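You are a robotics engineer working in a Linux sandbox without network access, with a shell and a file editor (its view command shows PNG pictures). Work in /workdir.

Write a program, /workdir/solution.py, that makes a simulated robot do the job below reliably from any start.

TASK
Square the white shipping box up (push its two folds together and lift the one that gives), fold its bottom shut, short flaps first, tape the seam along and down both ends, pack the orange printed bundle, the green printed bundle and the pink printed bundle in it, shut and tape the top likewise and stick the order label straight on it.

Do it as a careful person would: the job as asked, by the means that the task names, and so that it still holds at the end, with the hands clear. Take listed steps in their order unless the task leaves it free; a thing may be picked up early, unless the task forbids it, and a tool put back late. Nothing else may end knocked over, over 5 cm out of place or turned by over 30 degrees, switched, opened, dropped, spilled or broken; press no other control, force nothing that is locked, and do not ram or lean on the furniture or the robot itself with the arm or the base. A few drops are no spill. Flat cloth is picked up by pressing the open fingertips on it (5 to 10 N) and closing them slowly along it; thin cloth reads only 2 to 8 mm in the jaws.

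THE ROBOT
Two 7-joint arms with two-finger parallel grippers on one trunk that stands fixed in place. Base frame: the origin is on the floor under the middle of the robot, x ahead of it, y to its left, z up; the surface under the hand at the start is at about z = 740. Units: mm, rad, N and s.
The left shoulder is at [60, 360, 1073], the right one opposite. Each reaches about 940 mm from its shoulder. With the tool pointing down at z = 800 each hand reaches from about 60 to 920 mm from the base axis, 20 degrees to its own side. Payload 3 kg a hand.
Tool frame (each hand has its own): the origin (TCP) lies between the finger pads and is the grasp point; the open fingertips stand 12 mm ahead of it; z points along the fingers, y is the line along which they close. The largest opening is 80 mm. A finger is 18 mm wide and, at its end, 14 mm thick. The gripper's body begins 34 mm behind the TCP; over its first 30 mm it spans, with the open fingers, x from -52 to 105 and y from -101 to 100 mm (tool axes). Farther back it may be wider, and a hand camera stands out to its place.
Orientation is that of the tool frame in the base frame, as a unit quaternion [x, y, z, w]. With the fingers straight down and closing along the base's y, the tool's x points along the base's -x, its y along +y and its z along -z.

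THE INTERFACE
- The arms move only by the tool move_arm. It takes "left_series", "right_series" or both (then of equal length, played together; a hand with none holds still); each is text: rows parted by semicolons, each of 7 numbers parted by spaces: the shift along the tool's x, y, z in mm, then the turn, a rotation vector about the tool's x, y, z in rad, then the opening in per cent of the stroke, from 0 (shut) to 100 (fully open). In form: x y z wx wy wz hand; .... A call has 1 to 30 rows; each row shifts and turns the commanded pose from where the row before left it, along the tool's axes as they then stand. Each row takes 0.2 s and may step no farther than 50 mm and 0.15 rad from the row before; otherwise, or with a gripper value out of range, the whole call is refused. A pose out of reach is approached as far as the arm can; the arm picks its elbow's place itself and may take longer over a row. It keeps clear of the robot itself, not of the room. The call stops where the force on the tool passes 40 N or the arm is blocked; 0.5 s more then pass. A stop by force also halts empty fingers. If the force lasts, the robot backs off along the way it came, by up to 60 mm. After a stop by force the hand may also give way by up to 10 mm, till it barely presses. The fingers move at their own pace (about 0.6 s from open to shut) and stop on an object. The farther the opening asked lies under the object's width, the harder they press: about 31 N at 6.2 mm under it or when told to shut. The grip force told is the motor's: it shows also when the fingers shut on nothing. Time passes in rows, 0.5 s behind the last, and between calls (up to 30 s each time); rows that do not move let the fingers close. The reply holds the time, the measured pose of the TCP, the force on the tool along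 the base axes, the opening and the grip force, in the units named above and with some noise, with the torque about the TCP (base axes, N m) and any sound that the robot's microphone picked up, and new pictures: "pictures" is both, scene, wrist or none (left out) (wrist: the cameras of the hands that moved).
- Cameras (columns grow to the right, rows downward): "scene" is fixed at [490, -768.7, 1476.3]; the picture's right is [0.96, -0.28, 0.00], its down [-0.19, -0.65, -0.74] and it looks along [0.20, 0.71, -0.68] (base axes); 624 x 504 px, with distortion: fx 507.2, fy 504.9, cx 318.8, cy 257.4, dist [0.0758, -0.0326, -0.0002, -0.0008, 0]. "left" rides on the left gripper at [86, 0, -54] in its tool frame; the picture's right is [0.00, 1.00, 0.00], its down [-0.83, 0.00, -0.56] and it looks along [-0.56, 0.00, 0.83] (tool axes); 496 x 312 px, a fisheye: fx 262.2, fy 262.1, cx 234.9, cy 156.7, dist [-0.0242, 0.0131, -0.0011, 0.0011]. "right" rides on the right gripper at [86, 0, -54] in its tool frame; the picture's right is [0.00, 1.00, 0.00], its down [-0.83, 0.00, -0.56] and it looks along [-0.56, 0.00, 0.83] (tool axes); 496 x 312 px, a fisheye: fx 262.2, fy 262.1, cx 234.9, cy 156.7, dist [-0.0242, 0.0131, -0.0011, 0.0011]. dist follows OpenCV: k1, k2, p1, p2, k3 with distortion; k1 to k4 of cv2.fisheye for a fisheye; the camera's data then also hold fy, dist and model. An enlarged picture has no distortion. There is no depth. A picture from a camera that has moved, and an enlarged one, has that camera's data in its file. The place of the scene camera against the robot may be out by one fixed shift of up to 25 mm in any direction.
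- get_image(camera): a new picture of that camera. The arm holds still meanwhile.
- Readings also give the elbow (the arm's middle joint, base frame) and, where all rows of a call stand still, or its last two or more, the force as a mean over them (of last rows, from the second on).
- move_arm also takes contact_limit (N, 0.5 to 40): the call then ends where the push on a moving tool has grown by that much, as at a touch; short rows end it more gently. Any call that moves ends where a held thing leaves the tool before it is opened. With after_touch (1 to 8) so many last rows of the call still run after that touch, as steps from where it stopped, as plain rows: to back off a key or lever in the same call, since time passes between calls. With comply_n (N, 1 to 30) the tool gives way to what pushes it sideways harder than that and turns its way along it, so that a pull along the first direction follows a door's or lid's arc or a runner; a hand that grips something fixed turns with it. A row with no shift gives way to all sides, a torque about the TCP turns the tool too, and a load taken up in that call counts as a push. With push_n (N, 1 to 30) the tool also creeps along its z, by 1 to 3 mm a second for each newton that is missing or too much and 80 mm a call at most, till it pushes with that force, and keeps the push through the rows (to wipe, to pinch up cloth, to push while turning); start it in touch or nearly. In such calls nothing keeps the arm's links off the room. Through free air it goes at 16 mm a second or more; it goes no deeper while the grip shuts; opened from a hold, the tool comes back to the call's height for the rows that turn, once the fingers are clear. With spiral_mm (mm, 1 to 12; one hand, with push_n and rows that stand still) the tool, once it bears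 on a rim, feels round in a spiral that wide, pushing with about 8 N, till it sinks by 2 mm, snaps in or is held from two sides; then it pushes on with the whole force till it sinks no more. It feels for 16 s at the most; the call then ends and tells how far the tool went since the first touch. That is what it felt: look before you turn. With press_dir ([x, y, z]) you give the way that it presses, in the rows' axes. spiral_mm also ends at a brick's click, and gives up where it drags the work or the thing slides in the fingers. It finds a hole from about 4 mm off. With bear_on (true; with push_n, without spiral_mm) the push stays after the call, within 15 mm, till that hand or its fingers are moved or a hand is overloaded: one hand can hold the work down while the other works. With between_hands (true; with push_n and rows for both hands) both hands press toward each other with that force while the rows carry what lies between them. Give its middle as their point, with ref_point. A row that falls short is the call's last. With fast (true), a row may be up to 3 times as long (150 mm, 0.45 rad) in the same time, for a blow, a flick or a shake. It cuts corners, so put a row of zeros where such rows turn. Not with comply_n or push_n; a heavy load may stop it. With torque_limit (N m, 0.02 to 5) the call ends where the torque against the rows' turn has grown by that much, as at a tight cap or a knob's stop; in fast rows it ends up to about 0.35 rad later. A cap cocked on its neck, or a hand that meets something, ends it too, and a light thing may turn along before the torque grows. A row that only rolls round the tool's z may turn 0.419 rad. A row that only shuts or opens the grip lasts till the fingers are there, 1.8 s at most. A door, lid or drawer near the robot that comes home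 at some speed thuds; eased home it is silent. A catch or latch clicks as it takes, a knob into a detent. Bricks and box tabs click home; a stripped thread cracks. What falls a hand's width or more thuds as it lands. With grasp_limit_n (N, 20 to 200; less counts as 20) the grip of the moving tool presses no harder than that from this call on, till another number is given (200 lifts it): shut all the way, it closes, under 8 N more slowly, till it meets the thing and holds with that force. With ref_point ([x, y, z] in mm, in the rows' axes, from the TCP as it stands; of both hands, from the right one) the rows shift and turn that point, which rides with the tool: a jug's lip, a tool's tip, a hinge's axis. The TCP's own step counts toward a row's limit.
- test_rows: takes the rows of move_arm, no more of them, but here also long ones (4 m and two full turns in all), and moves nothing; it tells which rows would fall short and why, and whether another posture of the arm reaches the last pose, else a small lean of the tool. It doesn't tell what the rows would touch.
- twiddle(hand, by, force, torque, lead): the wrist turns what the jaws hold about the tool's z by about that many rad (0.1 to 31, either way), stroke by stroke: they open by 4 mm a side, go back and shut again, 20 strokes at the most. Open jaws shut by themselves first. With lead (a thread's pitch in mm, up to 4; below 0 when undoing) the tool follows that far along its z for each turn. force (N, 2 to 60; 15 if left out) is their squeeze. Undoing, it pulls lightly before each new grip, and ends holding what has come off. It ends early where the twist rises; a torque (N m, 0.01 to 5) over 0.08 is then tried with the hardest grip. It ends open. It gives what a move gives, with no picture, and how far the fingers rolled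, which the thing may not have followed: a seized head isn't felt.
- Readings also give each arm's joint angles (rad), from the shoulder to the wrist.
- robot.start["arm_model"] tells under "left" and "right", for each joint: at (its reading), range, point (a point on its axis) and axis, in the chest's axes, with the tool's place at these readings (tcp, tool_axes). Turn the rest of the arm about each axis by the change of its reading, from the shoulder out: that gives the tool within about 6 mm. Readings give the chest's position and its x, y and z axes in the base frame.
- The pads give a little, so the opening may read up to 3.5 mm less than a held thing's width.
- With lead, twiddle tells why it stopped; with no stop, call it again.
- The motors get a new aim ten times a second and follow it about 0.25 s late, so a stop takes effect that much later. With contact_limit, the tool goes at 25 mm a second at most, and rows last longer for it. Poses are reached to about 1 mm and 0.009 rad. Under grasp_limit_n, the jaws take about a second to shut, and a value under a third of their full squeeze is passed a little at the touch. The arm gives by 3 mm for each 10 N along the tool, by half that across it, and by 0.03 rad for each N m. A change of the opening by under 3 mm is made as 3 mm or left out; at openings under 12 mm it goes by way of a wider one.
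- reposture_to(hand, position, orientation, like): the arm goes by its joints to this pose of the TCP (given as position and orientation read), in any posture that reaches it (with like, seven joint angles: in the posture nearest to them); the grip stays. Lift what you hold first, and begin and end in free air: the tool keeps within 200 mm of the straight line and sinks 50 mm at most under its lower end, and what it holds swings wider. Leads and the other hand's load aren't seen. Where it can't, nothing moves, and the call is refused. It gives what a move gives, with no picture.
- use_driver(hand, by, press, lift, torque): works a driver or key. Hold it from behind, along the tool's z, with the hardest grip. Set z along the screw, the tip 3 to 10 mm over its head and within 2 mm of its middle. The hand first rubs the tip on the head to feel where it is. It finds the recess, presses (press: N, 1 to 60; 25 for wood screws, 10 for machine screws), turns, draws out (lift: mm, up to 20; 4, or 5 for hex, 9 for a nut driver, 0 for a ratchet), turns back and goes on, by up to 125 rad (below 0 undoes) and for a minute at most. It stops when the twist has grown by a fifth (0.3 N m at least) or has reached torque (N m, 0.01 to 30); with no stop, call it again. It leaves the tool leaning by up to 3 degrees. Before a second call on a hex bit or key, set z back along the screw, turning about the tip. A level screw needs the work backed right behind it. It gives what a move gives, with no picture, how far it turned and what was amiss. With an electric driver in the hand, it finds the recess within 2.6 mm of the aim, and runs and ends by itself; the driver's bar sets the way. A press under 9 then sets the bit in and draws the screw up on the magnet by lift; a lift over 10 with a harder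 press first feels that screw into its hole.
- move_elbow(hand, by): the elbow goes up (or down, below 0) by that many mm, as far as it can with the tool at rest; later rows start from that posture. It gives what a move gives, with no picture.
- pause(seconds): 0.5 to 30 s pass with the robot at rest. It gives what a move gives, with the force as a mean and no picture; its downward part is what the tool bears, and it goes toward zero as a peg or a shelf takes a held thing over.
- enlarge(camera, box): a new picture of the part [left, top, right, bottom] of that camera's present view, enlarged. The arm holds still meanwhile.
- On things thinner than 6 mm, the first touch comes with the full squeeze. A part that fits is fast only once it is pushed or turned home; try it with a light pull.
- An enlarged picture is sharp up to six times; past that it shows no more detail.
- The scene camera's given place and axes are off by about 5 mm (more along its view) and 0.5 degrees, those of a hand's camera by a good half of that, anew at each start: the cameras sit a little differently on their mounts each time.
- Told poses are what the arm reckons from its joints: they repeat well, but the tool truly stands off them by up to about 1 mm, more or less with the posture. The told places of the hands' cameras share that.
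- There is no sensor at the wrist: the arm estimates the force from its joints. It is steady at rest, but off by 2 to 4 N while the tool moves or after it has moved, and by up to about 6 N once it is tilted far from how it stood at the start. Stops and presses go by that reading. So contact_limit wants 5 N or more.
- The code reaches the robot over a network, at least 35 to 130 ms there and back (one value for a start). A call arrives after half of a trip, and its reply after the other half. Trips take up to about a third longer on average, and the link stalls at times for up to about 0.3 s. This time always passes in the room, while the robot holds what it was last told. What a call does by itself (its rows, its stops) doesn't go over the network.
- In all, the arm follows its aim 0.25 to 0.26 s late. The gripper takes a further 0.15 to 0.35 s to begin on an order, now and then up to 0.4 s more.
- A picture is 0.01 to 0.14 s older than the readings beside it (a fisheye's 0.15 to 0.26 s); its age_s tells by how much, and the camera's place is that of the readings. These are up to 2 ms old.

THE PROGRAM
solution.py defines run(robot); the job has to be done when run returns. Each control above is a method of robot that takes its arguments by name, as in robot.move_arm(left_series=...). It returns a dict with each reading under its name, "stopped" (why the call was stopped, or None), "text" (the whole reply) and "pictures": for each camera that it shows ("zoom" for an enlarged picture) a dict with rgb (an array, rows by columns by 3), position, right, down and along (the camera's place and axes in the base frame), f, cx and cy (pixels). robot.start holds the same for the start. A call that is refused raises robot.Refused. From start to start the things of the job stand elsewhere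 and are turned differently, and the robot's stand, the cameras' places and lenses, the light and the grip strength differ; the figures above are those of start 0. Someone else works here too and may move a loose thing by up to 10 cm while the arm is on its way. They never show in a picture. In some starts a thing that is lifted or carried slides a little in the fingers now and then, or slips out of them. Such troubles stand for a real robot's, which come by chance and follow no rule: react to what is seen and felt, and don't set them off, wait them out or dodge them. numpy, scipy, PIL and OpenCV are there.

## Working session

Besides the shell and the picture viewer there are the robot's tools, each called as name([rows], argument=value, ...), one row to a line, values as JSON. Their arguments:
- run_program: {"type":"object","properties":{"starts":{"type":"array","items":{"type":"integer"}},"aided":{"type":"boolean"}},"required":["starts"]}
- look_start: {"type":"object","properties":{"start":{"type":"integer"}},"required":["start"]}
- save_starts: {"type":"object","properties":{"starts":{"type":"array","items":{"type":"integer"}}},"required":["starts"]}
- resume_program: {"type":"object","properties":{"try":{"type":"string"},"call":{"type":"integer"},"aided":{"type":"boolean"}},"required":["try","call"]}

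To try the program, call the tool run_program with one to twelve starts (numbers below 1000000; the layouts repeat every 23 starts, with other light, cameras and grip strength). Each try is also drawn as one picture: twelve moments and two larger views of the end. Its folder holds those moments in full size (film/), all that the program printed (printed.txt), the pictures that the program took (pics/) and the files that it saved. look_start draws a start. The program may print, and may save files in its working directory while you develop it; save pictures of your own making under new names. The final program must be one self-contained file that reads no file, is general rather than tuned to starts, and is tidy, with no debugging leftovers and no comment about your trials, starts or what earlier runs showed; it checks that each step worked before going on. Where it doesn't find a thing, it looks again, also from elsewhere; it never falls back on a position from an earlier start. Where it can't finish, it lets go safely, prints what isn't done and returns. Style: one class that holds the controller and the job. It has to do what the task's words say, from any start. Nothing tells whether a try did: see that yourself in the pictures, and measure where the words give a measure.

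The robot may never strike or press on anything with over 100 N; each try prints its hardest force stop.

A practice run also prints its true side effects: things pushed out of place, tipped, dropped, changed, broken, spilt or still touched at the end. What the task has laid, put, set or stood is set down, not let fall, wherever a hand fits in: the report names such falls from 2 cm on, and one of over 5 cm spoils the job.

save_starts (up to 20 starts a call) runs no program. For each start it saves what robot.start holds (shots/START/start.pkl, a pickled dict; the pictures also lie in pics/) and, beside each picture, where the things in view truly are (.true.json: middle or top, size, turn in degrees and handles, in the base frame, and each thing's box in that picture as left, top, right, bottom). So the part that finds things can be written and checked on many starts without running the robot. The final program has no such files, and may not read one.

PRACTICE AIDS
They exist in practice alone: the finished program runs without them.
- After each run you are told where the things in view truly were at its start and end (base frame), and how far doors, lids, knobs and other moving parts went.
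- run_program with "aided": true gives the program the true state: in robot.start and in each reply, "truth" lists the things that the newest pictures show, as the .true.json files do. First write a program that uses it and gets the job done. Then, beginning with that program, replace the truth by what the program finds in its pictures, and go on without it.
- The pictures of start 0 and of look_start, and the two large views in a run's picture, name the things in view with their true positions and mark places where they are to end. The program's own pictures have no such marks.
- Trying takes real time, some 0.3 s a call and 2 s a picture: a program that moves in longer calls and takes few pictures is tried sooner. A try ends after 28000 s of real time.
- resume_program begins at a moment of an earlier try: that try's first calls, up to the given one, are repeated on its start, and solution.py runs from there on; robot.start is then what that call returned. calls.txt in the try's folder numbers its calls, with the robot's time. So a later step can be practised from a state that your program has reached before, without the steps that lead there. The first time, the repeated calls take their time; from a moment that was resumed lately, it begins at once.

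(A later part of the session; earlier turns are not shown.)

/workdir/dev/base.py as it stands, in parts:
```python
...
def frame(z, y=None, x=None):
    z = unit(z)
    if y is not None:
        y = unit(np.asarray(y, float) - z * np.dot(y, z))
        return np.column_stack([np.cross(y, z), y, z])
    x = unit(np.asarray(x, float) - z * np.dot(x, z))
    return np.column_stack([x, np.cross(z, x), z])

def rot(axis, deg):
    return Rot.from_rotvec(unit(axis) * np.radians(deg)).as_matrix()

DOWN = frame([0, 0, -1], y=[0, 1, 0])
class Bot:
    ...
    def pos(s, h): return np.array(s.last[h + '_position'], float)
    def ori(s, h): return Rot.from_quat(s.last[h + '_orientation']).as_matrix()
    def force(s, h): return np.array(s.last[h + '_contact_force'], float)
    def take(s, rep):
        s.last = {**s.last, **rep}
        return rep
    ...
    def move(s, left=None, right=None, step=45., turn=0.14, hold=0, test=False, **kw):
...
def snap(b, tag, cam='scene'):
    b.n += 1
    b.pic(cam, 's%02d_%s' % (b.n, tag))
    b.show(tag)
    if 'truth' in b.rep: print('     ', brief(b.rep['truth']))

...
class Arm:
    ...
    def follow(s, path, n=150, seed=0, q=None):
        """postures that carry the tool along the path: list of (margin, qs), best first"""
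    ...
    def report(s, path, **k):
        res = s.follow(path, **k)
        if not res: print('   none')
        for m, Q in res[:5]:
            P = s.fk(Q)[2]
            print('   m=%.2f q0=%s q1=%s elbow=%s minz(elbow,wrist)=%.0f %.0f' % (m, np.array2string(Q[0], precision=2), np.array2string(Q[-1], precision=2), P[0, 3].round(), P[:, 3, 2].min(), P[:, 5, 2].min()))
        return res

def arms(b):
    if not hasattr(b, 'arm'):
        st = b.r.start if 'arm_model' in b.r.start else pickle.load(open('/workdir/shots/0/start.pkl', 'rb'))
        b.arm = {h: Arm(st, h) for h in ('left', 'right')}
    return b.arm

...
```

resume_program(try="019_start0", call=88, aided=true)

```text
start 0: the program ran to its end; ended at 702 s after 41 calls; force stops 1, the hardest at 40 N; side effects: none; picture: runs/023_start0/film.png
truly, at the start (base frame, mm): white shipping box middle [703.0, 70.0, 742.0], turned -90.0 degrees; orange printed bundle middle [728.0, 265.0, 754.0], turned 1.0 degrees; white shipping box inside top [663.0, 70.0, 823.0], turned -90.0 degrees; green printed bundle middle [734.0, 340.0, 754.0], turned -1.0 degrees; pink printed bundle middle [692.0, 502.0, 754.0], turned 147.0 degrees; order label middle [773.0, -465.0, 815.0], turned -90.0 degrees; white shipping box right bottom flap middle [621.0, -145.0, 745.0], turned to -0.0 degrees (shut 90.0, open 0.0); white shipping box right wall middle [703.0, -145.0, 745.0], turned to 2.0 degrees (shut 90.0, open 0.0); red tape gun middle [742.0, -326.0, 769.0], turned 2.0 degrees; white shipping box back bottom flap middle [617.0, -90.0, 751.0], turned to 0.0 degrees (shut 90.0, open 0.0); white shipping box back wall middle [703.0, -90.0, 751.0], turned to 178.0 degrees (shut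 90.0, open 0.0); white shipping box right top flap middle [785.0, -145.0, 745.0], turned to -0.0 degrees (shut 90.0, open 0.0); white shipping box back top flap middle [789.0, -90.0, 751.0], turned to 0.0 degrees (shut 90.0, open 0.0); white shipping box left bottom flap middle [621.0, 125.0, 748.0], turned to 0.0 degrees (shut 90.0, open 0.0); label feeder middle [799.0, -465.0, 777.0], turned -90.0 degrees; white shipping box left wall middle [703.0, 125.0, 748.0], turned to 2.0 degrees (shut 90.0, open 0.0)
truly, at the end (base frame, mm): white shipping box middle [551.0, 12.0, 866.0], turned -88.0 degrees; orange printed bundle middle [728.0, 265.0, 754.0], turned 1.0 degrees; white shipping box inside top [632.0, 14.0, 906.0], turned -88.0 degrees; green printed bundle middle [734.0, 340.0, 754.0], turned -1.0 degrees; pink printed bundle middle [692.0, 502.0, 754.0], turned 147.0 degrees; order label middle [773.0, -465.0, 815.0], turned -90.0 degrees; white shipping box front bottom flap middle [583.0, 13.0, 937.0], turned to 53.1 degrees (shut 90.0, open 0.0); white shipping box back bottom flap middle [704.0, 13.0, 951.0], turned to 15.1 degrees (shut 90.0, open 0.0); white shipping box left bottom flap middle [629.0, 109.0, 910.0], turned to 88.2 degrees (shut 90.0, open 0.0); white shipping box back wall middle [714.0, 13.0, 866.0], turned to 91.2 degrees (shut 90.0, open 0.0); white shipping box right bottom flap middle [636.0, -84.0, 911.0], turned to 86.5 degrees (shut 90.0, open 0.0); white shipping box left wall middle [629.0, 149.0, 866.0], turned to 88.8 degrees (shut 90.0, open 0.0); white shipping box front top flap middle [552.0, 12.0, 780.0], turned to 1.2 degrees (shut 90.0, open 0.0); white shipping box right wall middle [636.0, -124.0, 866.0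], turned to 88.8 degrees (shut 90.0, open 0.0); white shipping box back top flap middle [715.0, 13.0, 780.0], turned to -0.2 degrees (shut 90.0, open 0.0); white shipping box left top flap middle [629.0, 149.0, 784.0], turned to 0.0 degrees (shut 90.0, open 0.0)
truly, parts that move: white shipping box right bottom flap turns from 90 (shut) to 0 (open) degrees: -0 at the start, -0 to 90 on the way, 86.5 at the end; white shipping box right wall turns from 90 (shut) to 0 (open) degrees: 2 at the start, 2 to 89.8 on the way, 88.8 at the end; white shipping box back bottom flap turns from 90 (shut) to 0 (open) degrees: 0 at the start, 0 to 30 on the way, 15.1 at the end; white shipping box back wall turns from 90 (shut) to 0 (open) degrees: 178 at the start, 90.2 to 178 on the way, 91.2 at the end; white shipping box right top flap turns from 90 (shut) to 0 (open) degrees: -0 at the start, -0 to -0 on the way, 0 at the end; white shipping box back top flap turns from 90 (shut) to 0 (open) degrees: 0 at the start, -2.8 to 1.5 on the way, -0.2 at the end; white shipping box left bottom flap turns from 90 (shut) to 0 (open) degrees: 0 at the start, 0 to 90 on the way, 88.2 at the end; white shipping box left wall turns from 90 (shut) to 0 (open) degrees: 2 at the start, 2 to 89.8 on the way, 88.8 at the end
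[-0.079, 0.297, 0.394, 1.696, -0.12, 1.173, 0.346] [0.649, 0.325, -0.386, 1.658, 0.131, 1.182, 0.232]
[-0.379, 0.326, 0.543, 1.665, -0.178, 1.199, -1.367]
[-0.538, 0.365, 0.735, 1.663, -0.265, 1.21, -2.883]
near t=294 L[756 49 990] f[-0.7 -0.3 -0.3] w0 e1 R[546 48 987] f[ 0.8 -0.2 -0.3] w0 e2
      BOX[570, 14, 866] y-89 t90 Bw=91 bbf=0 btf=1 fbf=-1 ftf=1 lbf=83 ltf=0 lw=89 rbf=81 rw=89
a t=296 L[738 50 990] f[ 3.7 -0.2 0.1] w0 e2 R[563 49 987] f[-2.9 -0.1 -0.2] w0 e1
      BOX[571, 14, 866] y-89 t90 Bw=91 bbf=5 btf=1 fbf=6 ftf=1 lbf=83 ltf=0 lw=89 rbf=81 rw=89
b t=297 L[734 51 990] f[5.3 0.2 0.3] w0 e3 R[566 49 987] f[-4.4 -0.3 -0.8] w0 e2
      BOX[570, 14, 866] y-89 t90 Bw=91 bbf=9 btf=1 fbf=10 ftf=1 lbf=83 ltf=0 lw=89 rbf=81 rw=89
b2 t=308 L[734 51 990] f[5.2 0.1 0.6] w0 e3 R[566 49 987] f[-4.3 -0.3 -0.7] w0 e2
      BOX[570, 14, 866] y-89 t90 Bw=91 bbf=9 btf=1 fbf=10 ftf=1 lbf=82 ltf=0 lw=89 rbf=81 rw=89
c t=310 L[728 50 989] f[6.9 0.3 2.6] w0 e3 R[572 50 986] f[-6.4 -0.9 2.5] w0 e3
      BOX[570, 15, 866] y-90 t90 Bw=91 bbf=14 btf=1 fbf=14 ftf=1 lbf=82 ltf=0 lw=89 rbf=81 rw=89
d t=313 L[723 50 985] f[12.3 -1.1 7.3] w0 e7 R[578 50 982] f[-11.3 -2. 7.3] w0 e7
      BOX[569, 15, 866] y-90 t90 Bw=90 bbf=18 btf=1 fbf=20 ftf=1 lbf=83 ltf=0 lw=90 rbf=82 rw=90
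e t=314 L[723 50 984] f[12.5 -0.6 7.7] w0 e0 R[579 51 979] f[-12.8 -0.9 13.3] w0 e0
      BOX[570, 15, 866] y-90 t90 Bw=90 bbf=20 btf=2 fbf=22 ftf=0 lbf=83 ltf=0 lw=90 rbf=82 rw=90
   SHORT left 27 [715.7  50.3 953.5] [712.4  49.2 926.7]
f t=322 L[716 50 953] f[ 9.9 -0.6 9.9] w0 e0 R[592 50 927] f[-11.3 1.2 27.2] w0 e0
      BOX[556, 14, 865] y-90 t90 Bw=90 bbf=27 btf=-2 fbf=90 ftf=9 lbf=90 ltf=0 lw=90 rbf=90 rw=90
rel1 t=355 stopped in row 1 (right hand): the force on the tool passed it L[717 52 951] f[4. 1.2 2.4] w0 e0 R[590 52 929] f[-4.2 -0.7 4.8] w1 e0
      BOX[554, 14, 866] y-89 t90 Bw=90 bbf=21 btf=-1 fbf=88 ftf=6 lbf=90 ltf=0 lw=90 rbf=90 rw=90
rel3 t=450 L[ 714 48 1000] f[ 0.2 0.4 -0.5] w0 e5 R[585 47 995] f[ 0.5 -0.6 -1.5] w0 e6
      BOX[554, 12, 866] y-89 t90 Bw=91 bbf=15 btf=-1 fbf=53 ftf=0 lbf=88 ltf=0 lw=89 rbf=87 rw=89
   SHORT left 11 [ 714.8   47.5 1015.6] [ 716.   49. 1005.]
rel8 t=701 L[ 715 48 1016] f[ 0. -0.1 -0.9] w0 e0 R[585 47 995] f[-0.4 -1. 0. ] w0 e6
      BOX[551, 12, 866] y-88 t90 Bw=91 bbf=15 btf=-0 fbf=53 ftf=1 lbf=88 ltf=0 lw=89 rbf=86 rw=89
```

```bash
cd /workdir; cat > dev/e1.py <<'E'
def run(robot):
    b = Bot(robot)
    c = np.array([651, 15, 909.])
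    for h, sg in (('left', 1), ('right', -1)):
        b.move(**{h: (c + [0, sg * 240, 200], DOWN, 100)})
    def f(sg, v, w):
        return (c + [23, sg * (135 - v + 40), w + 12], DOWN, 100)
    def both(l, r, **k): b.move(left=[f(1, *q) for q in l], right=[f(-1, *q) for q in r], **k)
    s = [(-30, 120), (-30, 42)]; both(s, s)
    s = [(32, 42), (32, 0)]; both(s, s, step=8)
    for n in (0, 1, 2, 4, 8):
        both([(32, 0), (32, -27), (32, -27)], [(32, 0), (25, -25), (14, -36)], step=6, hold=1); snap(b, 'hold%d' % n)
        for i in range(n): b.take(robot.pause(seconds=30))
        s = [(32, 0), (32, 42)]; both(s, s, step=8, hold=1); snap(b, 'rel')
    b.take(robot.pause(seconds=30)); b.take(robot.pause(seconds=30)); snap(b, 'later')
E
cat dev/base.py dev/e1.py > solution.py
```

```text
(no output)
```

resume_program(try="018_start0", call=65, aided=true)

```text
start 0: the program ran to its end; ended at 767 s after 42 calls; force stops 0; side effects: none; picture: runs/024_start0/film.png
truly, at the start (base frame, mm): white shipping box middle [703.0, 70.0, 742.0], turned -90.0 degrees; orange printed bundle middle [728.0, 265.0, 754.0], turned 1.0 degrees; white shipping box inside top [663.0, 70.0, 823.0], turned -90.0 degrees; green printed bundle middle [734.0, 340.0, 754.0], turned -1.0 degrees; pink printed bundle middle [692.0, 502.0, 754.0], turned 147.0 degrees; order label middle [773.0, -465.0, 815.0], turned -90.0 degrees; white shipping box right bottom flap middle [621.0, -145.0, 745.0], turned to -0.0 degrees (shut 90.0, open 0.0); white shipping box right wall middle [703.0, -145.0, 745.0], turned to 2.0 degrees (shut 90.0, open 0.0); red tape gun middle [742.0, -326.0, 769.0], turned 2.0 degrees; white shipping box back bottom flap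 middle [617.0, -90.0, 751.0], turned to 0.0 degrees (shut 90.0, open 0.0); white shipping box back wall middle [703.0, -90.0, 751.0], turned to 178.0 degrees (shut 90.0, open 0.0); white shipping box right top flap middle [785.0, -145.0, 745.0], turned to -0.0 degrees (shut 90.0, open 0.0); white shipping box back top flap middle [789.0, -90.0, 751.0], turned to 0.0 degrees (shut 90.0, open 0.0); white shipping box left bottom flap middle [621.0, 125.0, 748.0], turned to 0.0 degrees (shut 90.0, open 0.0); label feeder middle [799.0, -465.0, 777.0], turned -90.0 degrees; white shipping box left wall middle [703.0, 125.0, 748.0], turned to 2.0 degrees (shut 90.0, open 0.0)
truly, at the end (base frame, mm): white shipping box middle [536.0, 14.0, 866.0], turned -89.0 degrees; orange printed bundle middle [728.0, 265.0, 754.0], turned 1.0 degrees; white shipping box inside top [618.0, 15.0, 906.0], turned -89.0 degrees; green printed bundle middle [734.0, 340.0, 754.0], turned -1.0 degrees; pink printed bundle middle [692.0, 502.0, 754.0], turned 147.0 degrees; order label middle [773.0, -465.0, 815.0], turned -90.0 degrees; white shipping box left bottom flap middle [616.0, 111.0, 916.0], turned to 79.7 degrees (shut 90.0, open 0.0); white shipping box right bottom flap middle [620.0, -82.0, 906.0], turned to 93.3 degrees (shut 90.0, open 0.0); white shipping box right wall middle [620.0, -123.0, 866.0], turned to 89.3 degrees (shut 90.0, open 0.0); white shipping box left wall middle [616.0, 151.0, 866.0], turned to 89.3 degrees (shut 90.0, open 0.0); white shipping box back bottom flap middle [700.0, 14.0, 953.0], turned to -0.4 degrees (shut 90.0, open 0.0); white shipping box back wall middle [700.0, 14.0, 866.0], turned to 90.7 degrees (shut 90.0, open 0.0); white shipping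 box right top flap middle [620.0, -123.0, 784.0], turned to 0.0 degrees (shut 90.0, open 0.0); white shipping box left top flap middle [616.0, 151.0, 784.0], turned to 0.0 degrees (shut 90.0, open 0.0); white shipping box front bottom flap middle [536.0, 14.0, 953.0], turned to 0.5 degrees (shut 90.0, open 0.0); white shipping box back top flap middle [699.0, 14.0, 780.0], turned to 0.8 degrees (shut 90.0, open 0.0)
truly, parts that move: white shipping box right bottom flap turns from 90 (shut) to 0 (open) degrees: -0 at the start, -0 to 153.1 on the way, 93.3 at the end; white shipping box right wall turns from 90 (shut) to 0 (open) degrees: 2 at the start, 2 to 90 on the way, 89.3 at the end; white shipping box back bottom flap turns from 90 (shut) to 0 (open) degrees: 0 at the start, -1.1 to 0.2 on the way, -0.4 at the end; white shipping box back wall turns from 90 (shut) to 0 (open) degrees: 178 at the start, 90 to 178 on the way, 90.7 at the end; white shipping box right top flap turns from 90 (shut) to 0 (open) degrees: -0 at the start, -0 to -0 on the way, 0 at the end; white shipping box back top flap turns from 90 (shut) to 0 (open) degrees: 0 at the start, -0.1 to 5.5 on the way, 0.8 at the end; white shipping box left bottom flap turns from 90 (shut) to 0 (open) degrees: 0 at the start, 0 to 131.7 on the way, 79.7 at the end; white shipping box left wall turns from 90 (shut) to 0 (open) degrees: 2 at the start, 2 to 90 on the way, 89.3 at the end
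hold0 t=216 L[674 155 896] f[-0.8 -0.9 5.7] w80 e4 R[ 675 -143 888] f[1.4 1.6 3.7] w80 e4
      BOX[570, 10, 866] y-90 t90 Bw=91 bbf=0 btf=-0 fbf=-1 ftf=2 lbf=130 ltf=0 lw=89 rbf=144 rtf=0 rw=89
rel t=219 L[674 158 963] f[-0.4 3.3 -0.5] w80 e0 R[ 675 -128 963] f[ 0.7 -2.1 -1.1] w80 e1
      BOX[536, 15, 908] y-90 t106 Bw=92 bbf=0 btf=0 fbf=-1 lbf=70 ltf=0 lw=88 rbf=76 rtf=0 rw=88
hold1 t=223 L[674 156 896] f[ 0.5 -1.3 4.5] w80 e3 R[ 674 -144 886] f[1.4 3.2 4. ] w80 e2
      BOX[525, 21, 890] y-91 t99 Bw=93 bbf=-1 btf=6 fbf=1 ftf=1 lbf=131 ltf=0 lw=87 rbf=148 rtf=0 rw=87
rel t=257 L[674 157 963] f[ 0. -0.2 -1. ] w80 e1 R[ 675 -128 963] f[ 1.4 0.3 -0.4] w80 e1
      BOX[536, 16, 866] y-90 t90 Bw=92 bbf=-1 btf=2 fbf=1 lbf=83 ltf=0 lw=88 rbf=91 rtf=0 rw=88
hold2 t=260 L[676 156 902] f[-1.1 -1.4 12.4] w80 e8 R[ 676 -136 900] f[ 1.8 14.7 24.8] w80 e18
      BOX[536, 16, 867] y-90 t90 Bw=92 bbf=0 btf=2 fbf=1 ftf=1 lbf=123 ltf=0 lw=88 rbf=127 rtf=0 rw=88
rel t=325 L[674 157 963] f[ 0.3 1. -2.6] w80 e1 R[ 674 -128 963] f[ 0.3 -1.1 -0.6] w80 e1
      BOX[536, 15, 866] y-90 t90 Bw=92 bbf=-1 btf=1 fbf=1 lbf=80 ltf=0 lw=88 rbf=90 rtf=0 rw=88
hold4 t=329 L[676 157 902] f[-1. 0.2 14.4] w80 e8 R[ 674 -145 887] f[0.9 2.9 4.2] w80 e2
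      BOX[537, 13, 866] y-90 t90 Bw=91 bbf=-0 btf=2 fbf=1 lbf=122 ltf=0 lw=89 rbf=152 rtf=0 rw=89
rel t=454 L[674 157 963] f[-0.4 0.5 0. ] w80 e1 R[ 674 -128 962] f[ 0.4 -0.4 -0.9] w80 e1
      BOX[536, 14, 866] y-89 t90 Bw=91 bbf=-1 btf=1 fbf=1 lbf=80 ltf=0 lw=89 rbf=92 rtf=0 rw=89
hold8 t=458 L[676 157 902] f[-0.6 2.7 14.3] w80 e8 R[ 674 -145 886] f[0.3 1.8 3.4] w80 e2
      BOX[537, 13, 866] y-89 t90 Bw=90 bbf=-0 btf=2 fbf=1 lbf=120 ltf=0 lw=90 rbf=153 rtf=0 rw=90
rel t=706 L[674 157 963] f[ 0.3 -0.5 -0.7] w80 e1 R[ 674 -129 963] f[ 0.6 -0.6 0.4] w80 e1
      BOX[536, 14, 866] y-89 t90 Bw=91 bbf=-0 btf=1 fbf=0 lbf=80 ltf=0 lw=89 rbf=93 rtf=0 rw=89
later t=767 L[674 157 963] f[ 0.1 -0.4 -0.8] w80 e1 R[ 674 -129 963] f[ 0.8 -0.6 0.4] w80 e1
      BOX[536, 14, 866] y-89 t90 Bw=91 bbf=-0 btf=1 fbf=0 lbf=80 ltf=0 lw=89 rbf=93 rtf=0 rw=89
```

```bash
cd /workdir; cat >> dev/base.py <<'E'

Z = np.array([0, 0, 1.])
def axes(g):
    g = np.radians(g); return np.array([np.cos(g), -np.sin(g), 0]), np.array([np.sin(g), np.cos(g), 0])
def boxpose(b):
    t = {t['name'].replace('white shipping box', '').strip(): t for t in b.rep['truth']}
    return t
E
cat > dev/e1.py <<'E'
def run(robot):
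    b = Bot(robot)
    def pin(sg, c, g, z, o):
        u, n = axes(g); return (np.array([*c, z]) + sg * 136.5 * u, frame(-Z, x=-n), o)
    def both(f, seq, **k): b.move(left=[f(-1, *q) for q in seq], right=[f(1, *q) for q in seq], **k)
    both(pin, [((651, 15), 90, 1080, 40), ((651, 15), 90, 974, 40)])
    both(pin, [((651, 15), 90, 974, 0)], hold=4)
    both(pin, [((651, 15), 90, 990, 0)] + [((650, 0), g, 990, 0) for g in range(90, 49, -5)] + [((650, 0), 50, 974, 0)], step=10, hold=1)
    both(pin, [((650, 0), 50, 974, 40)], hold=4); both(pin, [((650, 0), 50, 1030, 100)]); snap(b, 'yawed')
    u, n = axes(50); c = np.array([650, 0, 909.])
    def f(sg, v, w, t=10):
        R = rot(np.cross(Z, sg * u), t) @ frame(-Z, x=-n)
        inner = np.sign(R[:, 1] @ (-sg * u))
        return (c + sg * (135 - v) * u + w * Z - R @ [0, 40 * inner, 12], R, 100)
    both(f, [(-24, 100, 0), (-24, 50, 0)]); snap(b, 'near')
    both(f, [(10, 45, 5), (22, 25), (24, 0), (22, -20), (19, -33)], step=6, hold=1); snap(b, 'fold')
    b.take(robot.pause(seconds=30))
    both(f, [(24, 0), (20, 60), (0, 130, 0)], step=10); snap(b, 'short')
    c[2] = 913
    def g(sg, v, w, t=0):
        sg = -sg
        R = rot(np.cross(Z, sg * n), t + (8 if sg < 0 else -8)) @ frame(-Z, x=sg * n)
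        return (c + sg * (80 - v) * n + w * Z + R @ [9, 0, -12], R, 0)
    print(b.last['left_joint angles'], b.last['right_joint angles'])
    b.move(left=[(c + 250 * Z + [0, 250, 0], rot(Z, a) @ frame(-Z, x=-n), 0) for a in (0, -90, -180)]); print(b.last['left_joint angles'])
    both(g, [(-20, 130, 10), (-20, 65, 10)]); snap(b, 'lnear')
    both(g, [(0, 65, 10), (15, 55, 15), (28, 35, 20), (32, 15, 22), (32, 0, 22)], step=6, hold=1); snap(b, 'long')
    b.take(robot.pause(seconds=30))
    both(g, [(28, 40, 20), (0, 130, 10)], step=10); snap(b, 'lrel')
E
cat dev/base.py dev/e1.py > solution.py
```

```text
(no output)
```

resume_program(try="018_start0", call=65, aided=true)

```text
start 0: the program ran to its end; ended at 306 s after 21 calls; force stops 0; side effects: none; picture: runs/025_start0/film.png
truly, at the start (base frame, mm): white shipping box middle [703.0, 70.0, 742.0], turned -90.0 degrees; orange printed bundle middle [728.0, 265.0, 754.0], turned 1.0 degrees; white shipping box inside top [663.0, 70.0, 823.0], turned -90.0 degrees; green printed bundle middle [734.0, 340.0, 754.0], turned -1.0 degrees; pink printed bundle middle [692.0, 502.0, 754.0], turned 147.0 degrees; order label middle [773.0, -465.0, 815.0], turned -90.0 degrees; white shipping box right bottom flap middle [621.0, -145.0, 745.0], turned to -0.0 degrees (shut 90.0, open 0.0); white shipping box right wall middle [703.0, -145.0, 745.0], turned to 2.0 degrees (shut 90.0, open 0.0); red tape gun middle [742.0, -326.0, 769.0], turned 2.0 degrees; white shipping box back bottom flap middle [617.0, -90.0, 751.0], turned to 0.0 degrees (shut 90.0, open 0.0); white shipping box back wall middle [703.0, -90.0, 751.0], turned to 178.0 degrees (shut 90.0, open 0.0); white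 shipping box right top flap middle [785.0, -145.0, 745.0], turned to -0.0 degrees (shut 90.0, open 0.0); white shipping box back top flap middle [789.0, -90.0, 751.0], turned to 0.0 degrees (shut 90.0, open 0.0); white shipping box left bottom flap middle [621.0, 125.0, 748.0], turned to 0.0 degrees (shut 90.0, open 0.0); label feeder middle [799.0, -465.0, 777.0], turned -90.0 degrees; white shipping box left wall middle [703.0, 125.0, 748.0], turned to 2.0 degrees (shut 90.0, open 0.0)
truly, at the end (base frame, mm): white shipping box middle [568.0, -69.0, 866.0], turned -50.0 degrees; orange printed bundle middle [728.0, 265.0, 754.0], turned 1.0 degrees; white shipping box inside top [630.0, -16.0, 906.0], turned -50.0 degrees; green printed bundle middle [734.0, 340.0, 754.0], turned -1.0 degrees; pink printed bundle middle [692.0, 502.0, 754.0], turned 147.0 degrees; order label middle [773.0, -465.0, 815.0], turned -90.0 degrees; white shipping box back bottom flap middle [689.0, 29.0, 952.0], turned to 10.8 degrees (shut 90.0, open 0.0); white shipping box front bottom flap middle [592.0, -48.0, 936.0], turned to 53.3 degrees (shut 90.0, open 0.0); white shipping box left bottom flap middle [569.0, 56.0, 909.0], turned to 88.8 degrees (shut 90.0, open 0.0); white shipping box right bottom flap middle [693.0, -91.0, 910.0], turned to 86.7 degrees (shut 90.0, open 0.0); white shipping box back wall middle [695.0, 34.0, 866.0], turned to 91.0 degrees (shut 90.0, open 0.0); white shipping box left wall middle [544.0, 88.0, 866.0], turned to 89.0 degrees (shut 90.0, open 0.0); white shipping box right wall middle [719.0, -122.0, 866.0], turned to 89.0 degrees (shut 90.0, open 0.0); white shipping box front top flap middle [572.0, -65.0, 780.0], turned to 7.3 degrees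 (shut 90.0, open 0.0); white shipping box back top flap middle [695.0, 35.0, 780.0], turned to -0.6 degrees (shut 90.0, open 0.0); white shipping box left top flap middle [544.0, 88.0, 784.0], turned to 0.0 degrees (shut 90.0, open 0.0)
truly, parts that move: white shipping box right bottom flap turns from 90 (shut) to 0 (open) degrees: -0 at the start, -0 to 142.7 on the way, 86.7 at the end; white shipping box right wall turns from 90 (shut) to 0 (open) degrees: 2 at the start, 2 to 90 on the way, 89 at the end; white shipping box back bottom flap turns from 90 (shut) to 0 (open) degrees: 0 at the start, 0 to 19.5 on the way, 10.8 at the end; white shipping box back wall turns from 90 (shut) to 0 (open) degrees: 178 at the start, 90 to 178 on the way, 91 at the end; white shipping box right top flap turns from 90 (shut) to 0 (open) degrees: -0 at the start, -0 to -0 on the way, 0 at the end; white shipping box back top flap turns from 90 (shut) to 0 (open) degrees: 0 at the start, -5.3 to 0.7 on the way, -0.6 at the end; white shipping box left bottom flap turns from 90 (shut) to 0 (open) degrees: 0 at the start, 0 to 146.2 on the way, 88.8 at the end; white shipping box left wall turns from 90 (shut) to 0 (open) degrees: 2 at the start, 2 to 90 on the way, 89 at the end
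yawed t=217 L[ 562 104 1030] f[ 0. 0.3 -0.5] w80 e0 R[ 737 -104 1030] f[ 0.6 -1. -0.4] w80 e1
      BOX[587, -52, 866] y-50 t90 Bw=90 bbf=0 fbf=1 ftf=1 lbf=0 ltf=0 lw=90 rbf=0 rtf=0 rw=90
near t=218 L[522 152 971] f[0.1 0.8 0.7] w80 e1 R[ 778 -152 971] f[ 1.4 -0.9 0.1] w80 e0
      BOX[587, -52, 866] y-50 t90 Bw=91 bbf=0 fbf=1 lbf=2 ltf=0 lw=89 rbf=2 rtf=0 rw=89
fold t=224 L[550 119 884] f[ 1.5 -1.3 4.3] w80 e4 R[ 750 -118 884] f[-0.9 2.7 5.1] w80 e4
      BOX[588, -52, 866] y-50 t90 Bw=91 bbf=0 btf=1 fbf=1 lbf=146 ltf=0 lw=89 rbf=142 rtf=0 rw=89
short t=259 L[ 538 134 1051] f[-1. 0.1 -1.7] w80 e1 R[ 762 -134 1050] f[ 1.9 -0.1 -0.5] w80 e1
      BOX[588, -53, 866] y-50 t90 Bw=90 bbf=0 fbf=1 ftf=1 lbf=89 ltf=0 lw=90 rbf=87 rtf=0 rw=90
[0.059, -0.038, 0.38, 2.166, 0.012, 1.011, 1.131] [0.489, 0.667, -0.272, 1.173, 0.176, 1.325, -0.466]
[-0.171, 0.129, 0.382, 1.681, -0.049, 1.34, -2.229]
lnear t=267 L[734 70 989] f[-0.3 0.8 0.5] w0 e1 R[565 -72 986] f[-0.2 -0.1 -0.6] w0 e1
      BOX[588, -53, 866] y-50 t90 Bw=90 bbf=0 btf=1 fbf=1 ftf=1 lbf=89 ltf=0 lw=90 rbf=87 rtf=0 rw=90
long t=272 L[700 41 932] f[ 4.8 7.3 16.4] w0 e11 R[602 -40 926] f[-7.8 -3.8 12.9] w0 e7
      BOX[568, -70, 863] y-49 t89 Bw=91 bbf=19 btf=-5 fbf=90 ftf=17 lbf=90 ltf=0 lw=89 rbf=90 rw=89
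lrel t=306 L[ 719 57 1054] f[-1.4 -0.7 -1.8] w0 e1 R[ 579 -60 1052] f[ 0.4 0. -1.1] w0 e1
      BOX[568, -69, 866] y-50 t90 Bw=91 bbf=11 btf=-1 fbf=53 ftf=7 lbf=89 ltf=0 lw=89 rbf=87 rw=89
```

```bash
cd /workdir; tail -12 runs/025_start0/calls.txt | tr '\n' ';'; cat > dev/e1.py <<'E'
def run(robot):
    b = Bot(robot)
    u, n = axes(50); c = np.array([650, 0, 913.])
    def g(sg, v, w, t=0):
        R = rot(np.cross(Z, sg * n), t + (8 if sg < 0 else -8)) @ frame(-Z, x=sg * n)
        return (c + sg * (80 - v) * n + w * Z + R @ [9, 0, -12], R, 0)
    def go(l, r, **k): b.move(left=[g(1, *q) for q in l], right=[g(-1, *q) for q in r], **k)
    go([(-10, 45, 15), (0, 45, 15), (15, 45, 15)], [(-10, 65, 10), (0, 65, 10), (30, 60, 15)], step=6, hold=1); snap(b, 'p1')
    go([(15, 45, 15), (5, 45, 15), (0, 45, 15)], [(42, 40, 20), (42, 15, 22), (42, -2, 22)], step=6, hold=1); snap(b, 'p2')
    go([(42, 45, 22), (42, -1, 22)], [(42, -2, 22)], step=6, hold=1); snap(b, 'p3')
    b.take(robot.pause(seconds=30))
    go([(35, 40, 20), (0, 130, 10)], [(35, 40, 20), (0, 130, 10)], step=10); snap(b, 'lrel')
    print(b.last['left_joint angles'], b.last['right_joint angles'])
    b.move(right=[([560, -300, 1050], b.ori('right'), 100), ([640, -347, 950], DOWN, 100)])
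    def hold(w, s=-105, t=40):
        R = rot(np.cross(Z, -u), t) @ frame(-Z, x=-u)
        return (c + s * u + w * Z + R @ [9, 0, -12], R, 60)
    b.move(left=[hold(130, t=0), hold(80)]); print(b.last['left_joint angles']); snap(b, 'over')
    b.move(left=[hold(-2)], step=6, hold=1); snap(b, 'hold')
E
cat dev/base.py dev/e1.py > solution.py
```

```text
75 223.8 s get_image;76 254.4 s pause;77 258.7 s move_arm;78 258.8 s get_image;79 265.2 s move_arm;80 267.3 s move_arm;81 267.4 s get_image;82 272.2 s move_arm;83 272.2 s get_image;84 302.8 s pause;85 306.4 s move_arm;86 306.4 s get_image;
```

resume_program(try="025_start0", call=81, aided=true)

```text
start 0: the program ran to its end; ended at 323 s after 14 calls; force stops 0; side effects: order box back bottom is still touched; order box front bottom is still touched; picture: runs/026_start0/film.png
truly, at the start (base frame, mm): white shipping box middle [703.0, 70.0, 742.0], turned -90.0 degrees; orange printed bundle middle [728.0, 265.0, 754.0], turned 1.0 degrees; white shipping box inside top [663.0, 70.0, 823.0], turned -90.0 degrees; green printed bundle middle [734.0, 340.0, 754.0], turned -1.0 degrees; pink printed bundle middle [692.0, 502.0, 754.0], turned 147.0 degrees; order label middle [773.0, -465.0, 815.0], turned -90.0 degrees; white shipping box right bottom flap middle [621.0, -145.0, 745.0], turned to -0.0 degrees (shut 90.0, open 0.0); white shipping box right wall middle [703.0, -145.0, 745.0], turned to 2.0 degrees (shut 90.0, open 0.0); red tape gun middle [742.0, -326.0, 769.0], turned 2.0 degrees; white shipping box back bottom flap middle [617.0, -90.0, 751.0], turned to 0.0 degrees (shut 90.0, open 0.0); white shipping box back wall middle [703.0, -90.0, 751.0], turned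 to 178.0 degrees (shut 90.0, open 0.0); white shipping box right top flap middle [785.0, -145.0, 745.0], turned to -0.0 degrees (shut 90.0, open 0.0); white shipping box back top flap middle [789.0, -90.0, 751.0], turned to 0.0 degrees (shut 90.0, open 0.0); white shipping box left bottom flap middle [621.0, 125.0, 748.0], turned to 0.0 degrees (shut 90.0, open 0.0); label feeder middle [799.0, -465.0, 777.0], turned -90.0 degrees; white shipping box left wall middle [703.0, 125.0, 748.0], turned to 2.0 degrees (shut 90.0, open 0.0)
truly, at the end (base frame, mm): white shipping box middle [577.0, -66.0, 866.0], turned -46.0 degrees; orange printed bundle middle [728.0, 265.0, 754.0], turned 1.0 degrees; white shipping box inside top [635.0, -9.0, 906.0], turned -46.0 degrees; green printed bundle middle [734.0, 340.0, 754.0], turned -1.0 degrees; order label middle [773.0, -465.0, 815.0], turned -90.0 degrees; white shipping box left bottom flap middle [569.0, 58.0, 908.0], turned to 90.5 degrees (shut 90.0, open 0.0); white shipping box left wall middle [541.0, 88.0, 866.0], turned to 88.7 degrees (shut 90.0, open 0.0); white shipping box back bottom flap middle [667.0, 17.0, 912.0], turned to 90.3 degrees (shut 90.0, open 0.0); white shipping box front bottom flap middle [606.0, -38.0, 912.0], turned to 90.3 degrees (shut 90.0, open 0.0); white shipping box back wall middle [696.0, 46.0, 866.0], turned to 91.3 degrees (shut 90.0, open 0.0); white shipping box left top flap middle [541.0, 88.0, 784.0], turned to 0.0 degrees (shut 90.0, open 0.0); white shipping box back top flap middle [695.0, 44.0, 780.0], turned to 2.3 degrees (shut 90.0, open 0.0); white shipping box right bottom flap middle [704.0, -79.0, 908.0], turned to 90.5 degrees (shut 90.0, open 0.0); white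 shipping box front top flap middle [577.0, -66.0, 780.0], turned to 0.3 degrees (shut 90.0, open 0.0); red tape gun middle [742.0, -326.0, 769.0], turned 2.0 degrees; white shipping box right wall middle [732.0, -108.0, 867.0], turned to 88.7 degrees (shut 90.0, open 0.0)
truly, parts that move: white shipping box right bottom flap turns from 90 (shut) to 0 (open) degrees: -0 at the start, -0 to 143 on the way, 90.5 at the end; white shipping box right wall turns from 90 (shut) to 0 (open) degrees: 2 at the start, 2 to 90 on the way, 88.7 at the end; white shipping box back bottom flap turns from 90 (shut) to 0 (open) degrees: 0 at the start, 0 to 90.3 on the way, 90.3 at the end; white shipping box back wall turns from 90 (shut) to 0 (open) degrees: 178 at the start, 90 to 178 on the way, 91.3 at the end; white shipping box right top flap turns from 90 (shut) to 0 (open) degrees: -0 at the start, -0 to -0 on the way, 0 at the end; white shipping box back top flap turns from 90 (shut) to 0 (open) degrees: 0 at the start, 0 to 2.3 on the way, 2.3 at the end; white shipping box left bottom flap turns from 90 (shut) to 0 (open) degrees: 0 at the start, 0 to 146.3 on the way, 90.5 at the end; white shipping box left wall turns from 90 (shut) to 0 (open) degrees: 2 at the start, 2 to 90 on the way, 88.7 at the end
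p1 t=270 L[710 52 970] f[ 7.5 6.5 -1.4] w0 e4 R[600 -42 979] f[-6.7 -5.5 -0.3] w0 e3
      BOX[583, -57, 870] y-49 t91 Bw=91 bbf=13 btf=0 fbf=32 ftf=1 lbf=89 ltf=0 lw=89 rbf=87 rtf=0 rw=89
p2 t=274 L[719 58 970] f[-0.8 -1.7 -0.6] w0 e1 R[612 -32 928] f[-1.1 2. 16.9] w0 e11
      BOX[575, -63, 866] y-49 t90 Bw=92 bbf=2 btf=0 fbf=90 ftf=6 lbf=90 ltf=0 lw=88 rbf=90 rw=88
p3 t=278 L[688 29 931] f[-6.5 -0.2 19.5] w0 e10 R[612 -31 928] f[ 2.1 3.4 15.4] w0 e12
      BOX[575, -63, 866] y-49 t90 Bw=92 bbf=76 btf=2 fbf=90 ftf=6 lbf=90 ltf=0 lw=88 rbf=90 rw=88
lrel t=312 L[ 719 57 1056] f[-0.2 -0.6 -1.1] w0 e1 R[ 580 -60 1052] f[ 0.5 -0.1 -0.7] w0 e1
      BOX[577, -62, 866] y-49 t90 Bw=91 bbf=44 btf=1 fbf=53 ftf=2 lbf=89 ltf=0 lw=89 rbf=88 rw=89
[0.099, 0.651, 0.48, 1.232, -0.264, 1.332, -1.881] [0.675, 0.042, -0.161, 2.168, 0.108, 0.623, -0.262]
[0.094, 0.073, 0.469, 2.346, 1.257, 0.176, -1.511]
over t=319 L[573 90 997] f[-0.5 1.7 -1.7] w48 e1 R[ 641 -347 950] f[ 0.6 -1.4 0.2] w80 e1
      BOX[577, -62, 866] y-49 t90 Bw=91 bbf=44 btf=1 fbf=53 ftf=2 lbf=89 ltf=0 lw=89 rbf=88
hold t=323 L[574 92 928] f[-0.8 3.6 32.8] w51 e14 R[ 640 -347 950] f[ 1. -1.2 0. ] w80 e1
      BOX[576, -66, 866] y-46 t90 Bw=91 bbf=90 btf=2 fbf=90 ftf=0 lbf=90 ltf=0 lw=89 rbf=90 rw=89
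```

```bash
cd /workdir; tail -1 runs/026_start0/calls.txt; cat >> dev/base.py <<'E'

class Gun:
    def __init__(s, c, g):
        s.c = np.array(c, float); s.u, s.n = axes(g); s.roller = np.array([-200, -33, 0.])
    def at(s, a, w, lam, off=0):
        R = rot(np.cross(Z, -s.u), lam) @ frame(s.n, x=Z)
        return (s.c + a * s.u + w * Z + off * s.n - R @ s.roller, R, 0)
    def show(s, b, tag):
        p = b.pos('right') + b.ori('right') @ s.roller - s.c; f = b.force('right')
        print(tag, 'roller u%.1f n%.1f w%.1f' % (p @ s.u, p @ s.n, p[2]), 'F u%.1f n%.1f z%.1f' % (f @ s.u, f @ s.n, f[2]), 'L', b.force('left'), b.last.get('stopped') or '', b.last.get('sound') or '')
E
cat > dev/e1.py <<'E'
def run(robot):
    b = Bot(robot)
    b.grip['left'] = 60
    b.move(left=(b.pos('left') + [0, 0, -1],), hold=2); b.show('eased')
    G = Gun([636.5, -10, 914], 45.7)
    b.move(right=[([684, -346, 830], DOWN, 70), ([684, -346, 769],)], step=20); b.move(right=(None, None, 0), hold=4)
    b.move(right=[([684, -346, 1000],)], step=20); b.show('lifted')
    path = [G.at(200, 40, -45), G.at(150, -55, -45), G.at(150, 12, -45), G.at(135, 12, 0), G.at(0, 12, 0), G.at(-135, 12, 0), G.at(-150, 0, 45), G.at(-150, -60, 45)]
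    A = arms(b)['right']; A.report(path)
    q = np.array(b.last['right_joint angles'])
    p0, R0 = b.cmd['right']; p1, R1, _ = G.at(230, 60, -45)
    for yaw in (0, 45, 90, 135):
        Rm = rot(Z, yaw) @ R0
        way = [(p0, rot(Z, a) @ R0) for a in np.linspace(0, yaw, 6)] + [(p0 + (p1 - p0) * s, Rm @ Rot.from_rotvec(Rot.from_matrix(Rm.T @ R1).as_rotvec() * s).as_matrix()) for s in np.linspace(0, 1, 10)] + path
        print(yaw); A.report(way, q=q)
E
cat dev/base.py dev/e1.py > solution.py
```

```text
95 323.3 s get_image
```

resume_program(try="026_start0", call=95, aided=true)

```text
start 0: the program ran to its end; ended at 333 s after 4 calls; force stops 0; side effects: order box back bottom is still touched; order box front bottom is still touched; tape gun is still touched; picture: runs/027_start0/film.png
truly, at the start (base frame, mm): white shipping box middle [703.0, 70.0, 742.0], turned -90.0 degrees; orange printed bundle middle [728.0, 265.0, 754.0], turned 1.0 degrees; white shipping box inside top [663.0, 70.0, 823.0], turned -90.0 degrees; green printed bundle middle [734.0, 340.0, 754.0], turned -1.0 degrees; pink printed bundle middle [692.0, 502.0, 754.0], turned 147.0 degrees; order label middle [773.0, -465.0, 815.0], turned -90.0 degrees; white shipping box right bottom flap middle [621.0, -145.0, 745.0], turned to -0.0 degrees (shut 90.0, open 0.0); white shipping box right wall middle [703.0, -145.0, 745.0], turned to 2.0 degrees (shut 90.0, open 0.0); red tape gun middle [742.0, -326.0, 769.0], turned 2.0 degrees; white shipping box back bottom flap middle [617.0, -90.0, 751.0], turned to 0.0 degrees (shut 90.0, open 0.0); white shipping box back wall middle [703.0, -90.0, 751.0], turned to 178.0 degrees (shut 90.0, open 0.0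); white shipping box right top flap middle [785.0, -145.0, 745.0], turned to -0.0 degrees (shut 90.0, open 0.0); white shipping box back top flap middle [789.0, -90.0, 751.0], turned to 0.0 degrees (shut 90.0, open 0.0); white shipping box left bottom flap middle [621.0, 125.0, 748.0], turned to 0.0 degrees (shut 90.0, open 0.0); label feeder middle [799.0, -465.0, 777.0], turned -90.0 degrees; white shipping box left wall middle [703.0, 125.0, 748.0], turned to 2.0 degrees (shut 90.0, open 0.0)
truly, at the end (base frame, mm): white shipping box middle [576.0, -67.0, 866.0], turned -46.0 degrees; orange printed bundle middle [728.0, 265.0, 754.0], turned 1.0 degrees; white shipping box inside top [635.0, -10.0, 906.0], turned -46.0 degrees; green printed bundle middle [734.0, 340.0, 754.0], turned -1.0 degrees; pink printed bundle middle [692.0, 502.0, 754.0], turned 147.0 degrees; order label middle [773.0, -465.0, 815.0], turned -90.0 degrees; red tape gun middle [743.0, -328.0, 999.0], turned 0.0 degrees; white shipping box back bottom flap middle [667.0, 17.0, 912.0], turned to 90.4 degrees (shut 90.0, open 0.0); white shipping box front bottom flap middle [605.0, -38.0, 912.0], turned to 90.4 degrees (shut 90.0, open 0.0); white shipping box back wall middle [696.0, 45.0, 866.0], turned to 91.3 degrees (shut 90.0, open 0.0); white shipping box back top flap middle [695.0, 44.0, 780.0], turned to 1.9 degrees (shut 90.0, open 0.0); white shipping box right bottom flap middle [704.0, -79.0, 907.0], turned to 91.6 degrees (shut 90.0, open 0.0); white shipping box front top flap middle [577.0, -66.0, 780.0], turned to 0.7 degrees (shut 90.0, open 0.0); white shipping box right wall middle [732.0, -109.0, 866.0], turned to 88.7 degrees (shut 90.0, open 0.0); label feeder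 middle [799.0, -465.0, 777.0], turned -90.0 degrees; white shipping box right top flap middle [731.0, -109.0, 784.0], turned to 0.0 degrees (shut 90.0, open 0.0)
truly, parts that move: white shipping box right bottom flap turns from 90 (shut) to 0 (open) degrees: -0 at the start, -0 to 91.6 on the way, 91.6 at the end; white shipping box right wall turns from 90 (shut) to 0 (open) degrees: 2 at the start, 2 to 89.5 on the way, 88.7 at the end; white shipping box back bottom flap turns from 90 (shut) to 0 (open) degrees: 0 at the start, 0 to 90.4 on the way, 90.4 at the end; white shipping box back wall turns from 90 (shut) to 0 (open) degrees: 178 at the start, 90.5 to 178 on the way, 91.3 at the end; white shipping box right top flap turns from 90 (shut) to 0 (open) degrees: -0 at the start, -0 to -0 on the way, 0 at the end; white shipping box back top flap turns from 90 (shut) to 0 (open) degrees: 0 at the start, 0 to 2.3 on the way, 1.9 at the end; white shipping box left bottom flap turns from 90 (shut) to 0 (open) degrees: 0 at the start, 0 to 0 on the way, 0 at the end; white shipping box left wall turns from 90 (shut) to 0 (open) degrees: 2 at the start, 2 to 2 on the way, 2 at the end
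eased t=324 L[574 92 928] f[-0.7 3.8 33.7] w51 e1 R[ 640 -347 950] f[ 0.9 -1.1 0.1] w80 e0
lifted t=333 L[573 92 928] f[-1.2 3.7 33.7] w51 e1 R[ 685 -345 1000] f[ 1.3 -1.2 -5.1] w22 e1
   none
0
   none
45
   none
90
   none
135
   none
```

```bash
cd /workdir; cat > dev/k1.py <<'E'
exec(open('/workdir/dev/base.py').read())
st=pickle.load(open('/workdir/shots/0/start.pkl','rb'))
A={h:Arm(st,h) for h in ('left','right')}
np.set_printoptions(precision=2)
def tp(G,l0=-45,l1=45):
    k=[(160,-55,l0),(150,0,l0),(135,12,l0/2),(100,12,0),(50,12,0),(0,12,0),(-50,12,0),(-100,12,0),(-135,12,l1/3),(-150,0,l1*2/3),(-150,-30,l1),(-150,-60,l1)]
    return [G.at(*q) for q in k]
for g in (-15,0,15,30,45,60,90):
  for c in ((640,0),(660,-60),(720,-60)):
    o=[]
    for z in (914,835):
        G=Gun([*c,z],g); r=A['right'].follow(tp(G),n=100)
        o.append([(float(round(m,2)),Q[5].round(1).tolist()) for m,Q in r[:1]])
    print(g,c,o)
E
time python3 dev/k1.py
```

```text
-15 (640, 0) [[], []]
-15 (660, -60) [[], []]
-15 (720, -60) [[], []]
0 (640, 0) [[], []]
0 (660, -60) [[], []]
0 (720, -60) [[], []]
15 (640, 0) [[], []]
15 (660, -60) [[], []]
15 (720, -60) [[], []]
30 (640, 0) [[], []]
30 (660, -60) [[(0.01, [-0.2, 0.2, 0.5, 2.0, 2.1, 0.9, 0.7])], []]
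30 (720, -60) [[], []]
45 (640, 0) [[], []]
45 (660, -60) [[], []]
45 (720, -60) [[], []]
60 (640, 0) [[], []]
60 (660, -60) [[], []]
60 (720, -60) [[], []]
90 (640, 0) [[], [(0.06, [-1.3, -1.3, 1.6, 2.0, -2.3, 0.2, 0.4])]]
90 (660, -60) [[], []]
90 (720, -60) [[], []]
real	0m2.685s
user	0m2.624s
sys	0m0.120s
```

```bash
cd /workdir; cat > dev/k1.py <<'E'
exec(open('/workdir/dev/base.py').read())
st=pickle.load(open('/workdir/shots/0/start.pkl','rb'))
A={h:Arm(st,h) for h in ('left','right')}
np.set_printoptions(precision=2)
def tp(G,l0,l1,phi,flip):
    k=[(155,-55,l0),(150,0,l0),(135,12,l0/2),(100,12,0),(50,12,0),(0,12,0),(-50,12,5),(-100,12,10),(-135,12,l1/2),(-150,0,l1*3/4),(-150,-30,l1),(-150,-60,l1)]
    o=[]
    for q in k:
        p,R,_=G.at(*q); R=R@rot([0,1,0],-phi)
        if flip: R=R@rot([0,0,1],180)
        o.append((p,R))
    return o
for phi,flip in ((0,0),(0,1),(18,1)):
 print('phi',phi,'flip',flip)
 for g in (-30,-15,0,15,30,45,60,75,90,105):
  o=[]
  for c in ((640,60),(640,-60),(720,-60),(780,-60)):
    m=[]
    for z in (914,835):
        G=Gun([*c,z],g); r=A['right'].follow(tp(G,0,50,phi,flip),n=100)
        m.append('%.2f%s'%(r[0][0],'+' if r[0][1][5][4]>0 else '-') if r else '  -  ')
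    o.append('/'.join(m))
  print('%4d'%g,'   '.join(o))
E
time python3 dev/k1.py
```

```text
phi 0 flip 0
 -30   -  /  -       -  /  -       -  /  -       -  /  -  
 -15   -  /  -       -  /  -       -  /  -       -  /  -  
   0 0.39+/0.32+   0.22+/0.27+     -  /  -       -  /  -  
  15 0.22+/0.29+   0.32+/0.35+   0.44+/0.44+     -  /  -  
  30   -  /  -       -  /0.07+   0.12+/0.22+   0.25+/0.30+
  45   -  /  -       -  /  -       -  /  -       -  /  -  
  60   -  /  -       -  /  -       -  /  -       -  /  -  
  75   -  /  -       -  /  -       -  /  -       -  /  -  
  90   -  /  -     0.05-/0.08-   0.02-/0.04-   0.00-/  -  
 105   -  /  -     0.49-/0.45-     -  /  -       -  /  -  
phi 0 flip 1
 -30   -  /  -       -  /  -       -  /  -       -  /  -  
 -15   -  /  -       -  /  -       -  /  -       -  /  -  
   0 0.23+/0.13+   0.15+/0.10+     -  /  -       -  /  -  
  15 0.00+/  -     0.19+/0.13+   0.17+/0.12+     -  /  -  
  30   -  /  -       -  /  -       -  /  -     0.04+/  -  
  45   -  /  -       -  /  -       -  /  -       -  /  -  
  60   -  /  -       -  /  -       -  /  -       -  /  -  
  75   -  /  -       -  /  -       -  /  -       -  /  -  
  90   -  /  -       -  /  -       -  /  -       -  /  -  
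 105   -  /  -     0.05-/  -       -  /  -       -  /  -  
phi 18 flip 1
 -30   -  /  -       -  /  -       -  /  -       -  /  -  
 -15   -  /  -       -  /  -       -  /  -       -  /  -  
   0 0.31+/0.18+   0.11+/0.09+     -  /  -       -  /  -  
  15   -  /  -     0.07+/  -     0.21+/0.05+     -  /  -  
  30   -  /  -       -  /  -       -  /  -       -  /  -  
  45 0.35-/0.21-   0.15-/0.09-   0.00+/  -       -  /  -  
  60 0.31-/0.09-   0.41-/0.20-   0.39-/0.24-   0.38-/0.24-
  75 0.25-/0.05-   0.23-/0.01-   0.28-/0.06-   0.35-/0.13-
  90   -  /  -     0.27-/0.06-   0.27-/0.08-     -  /  -  
 105   -  /  -       -  /  -       -  /  -       -  /  -  
real	0m16.068s
user	0m15.979s
sys	0m0.053s
```

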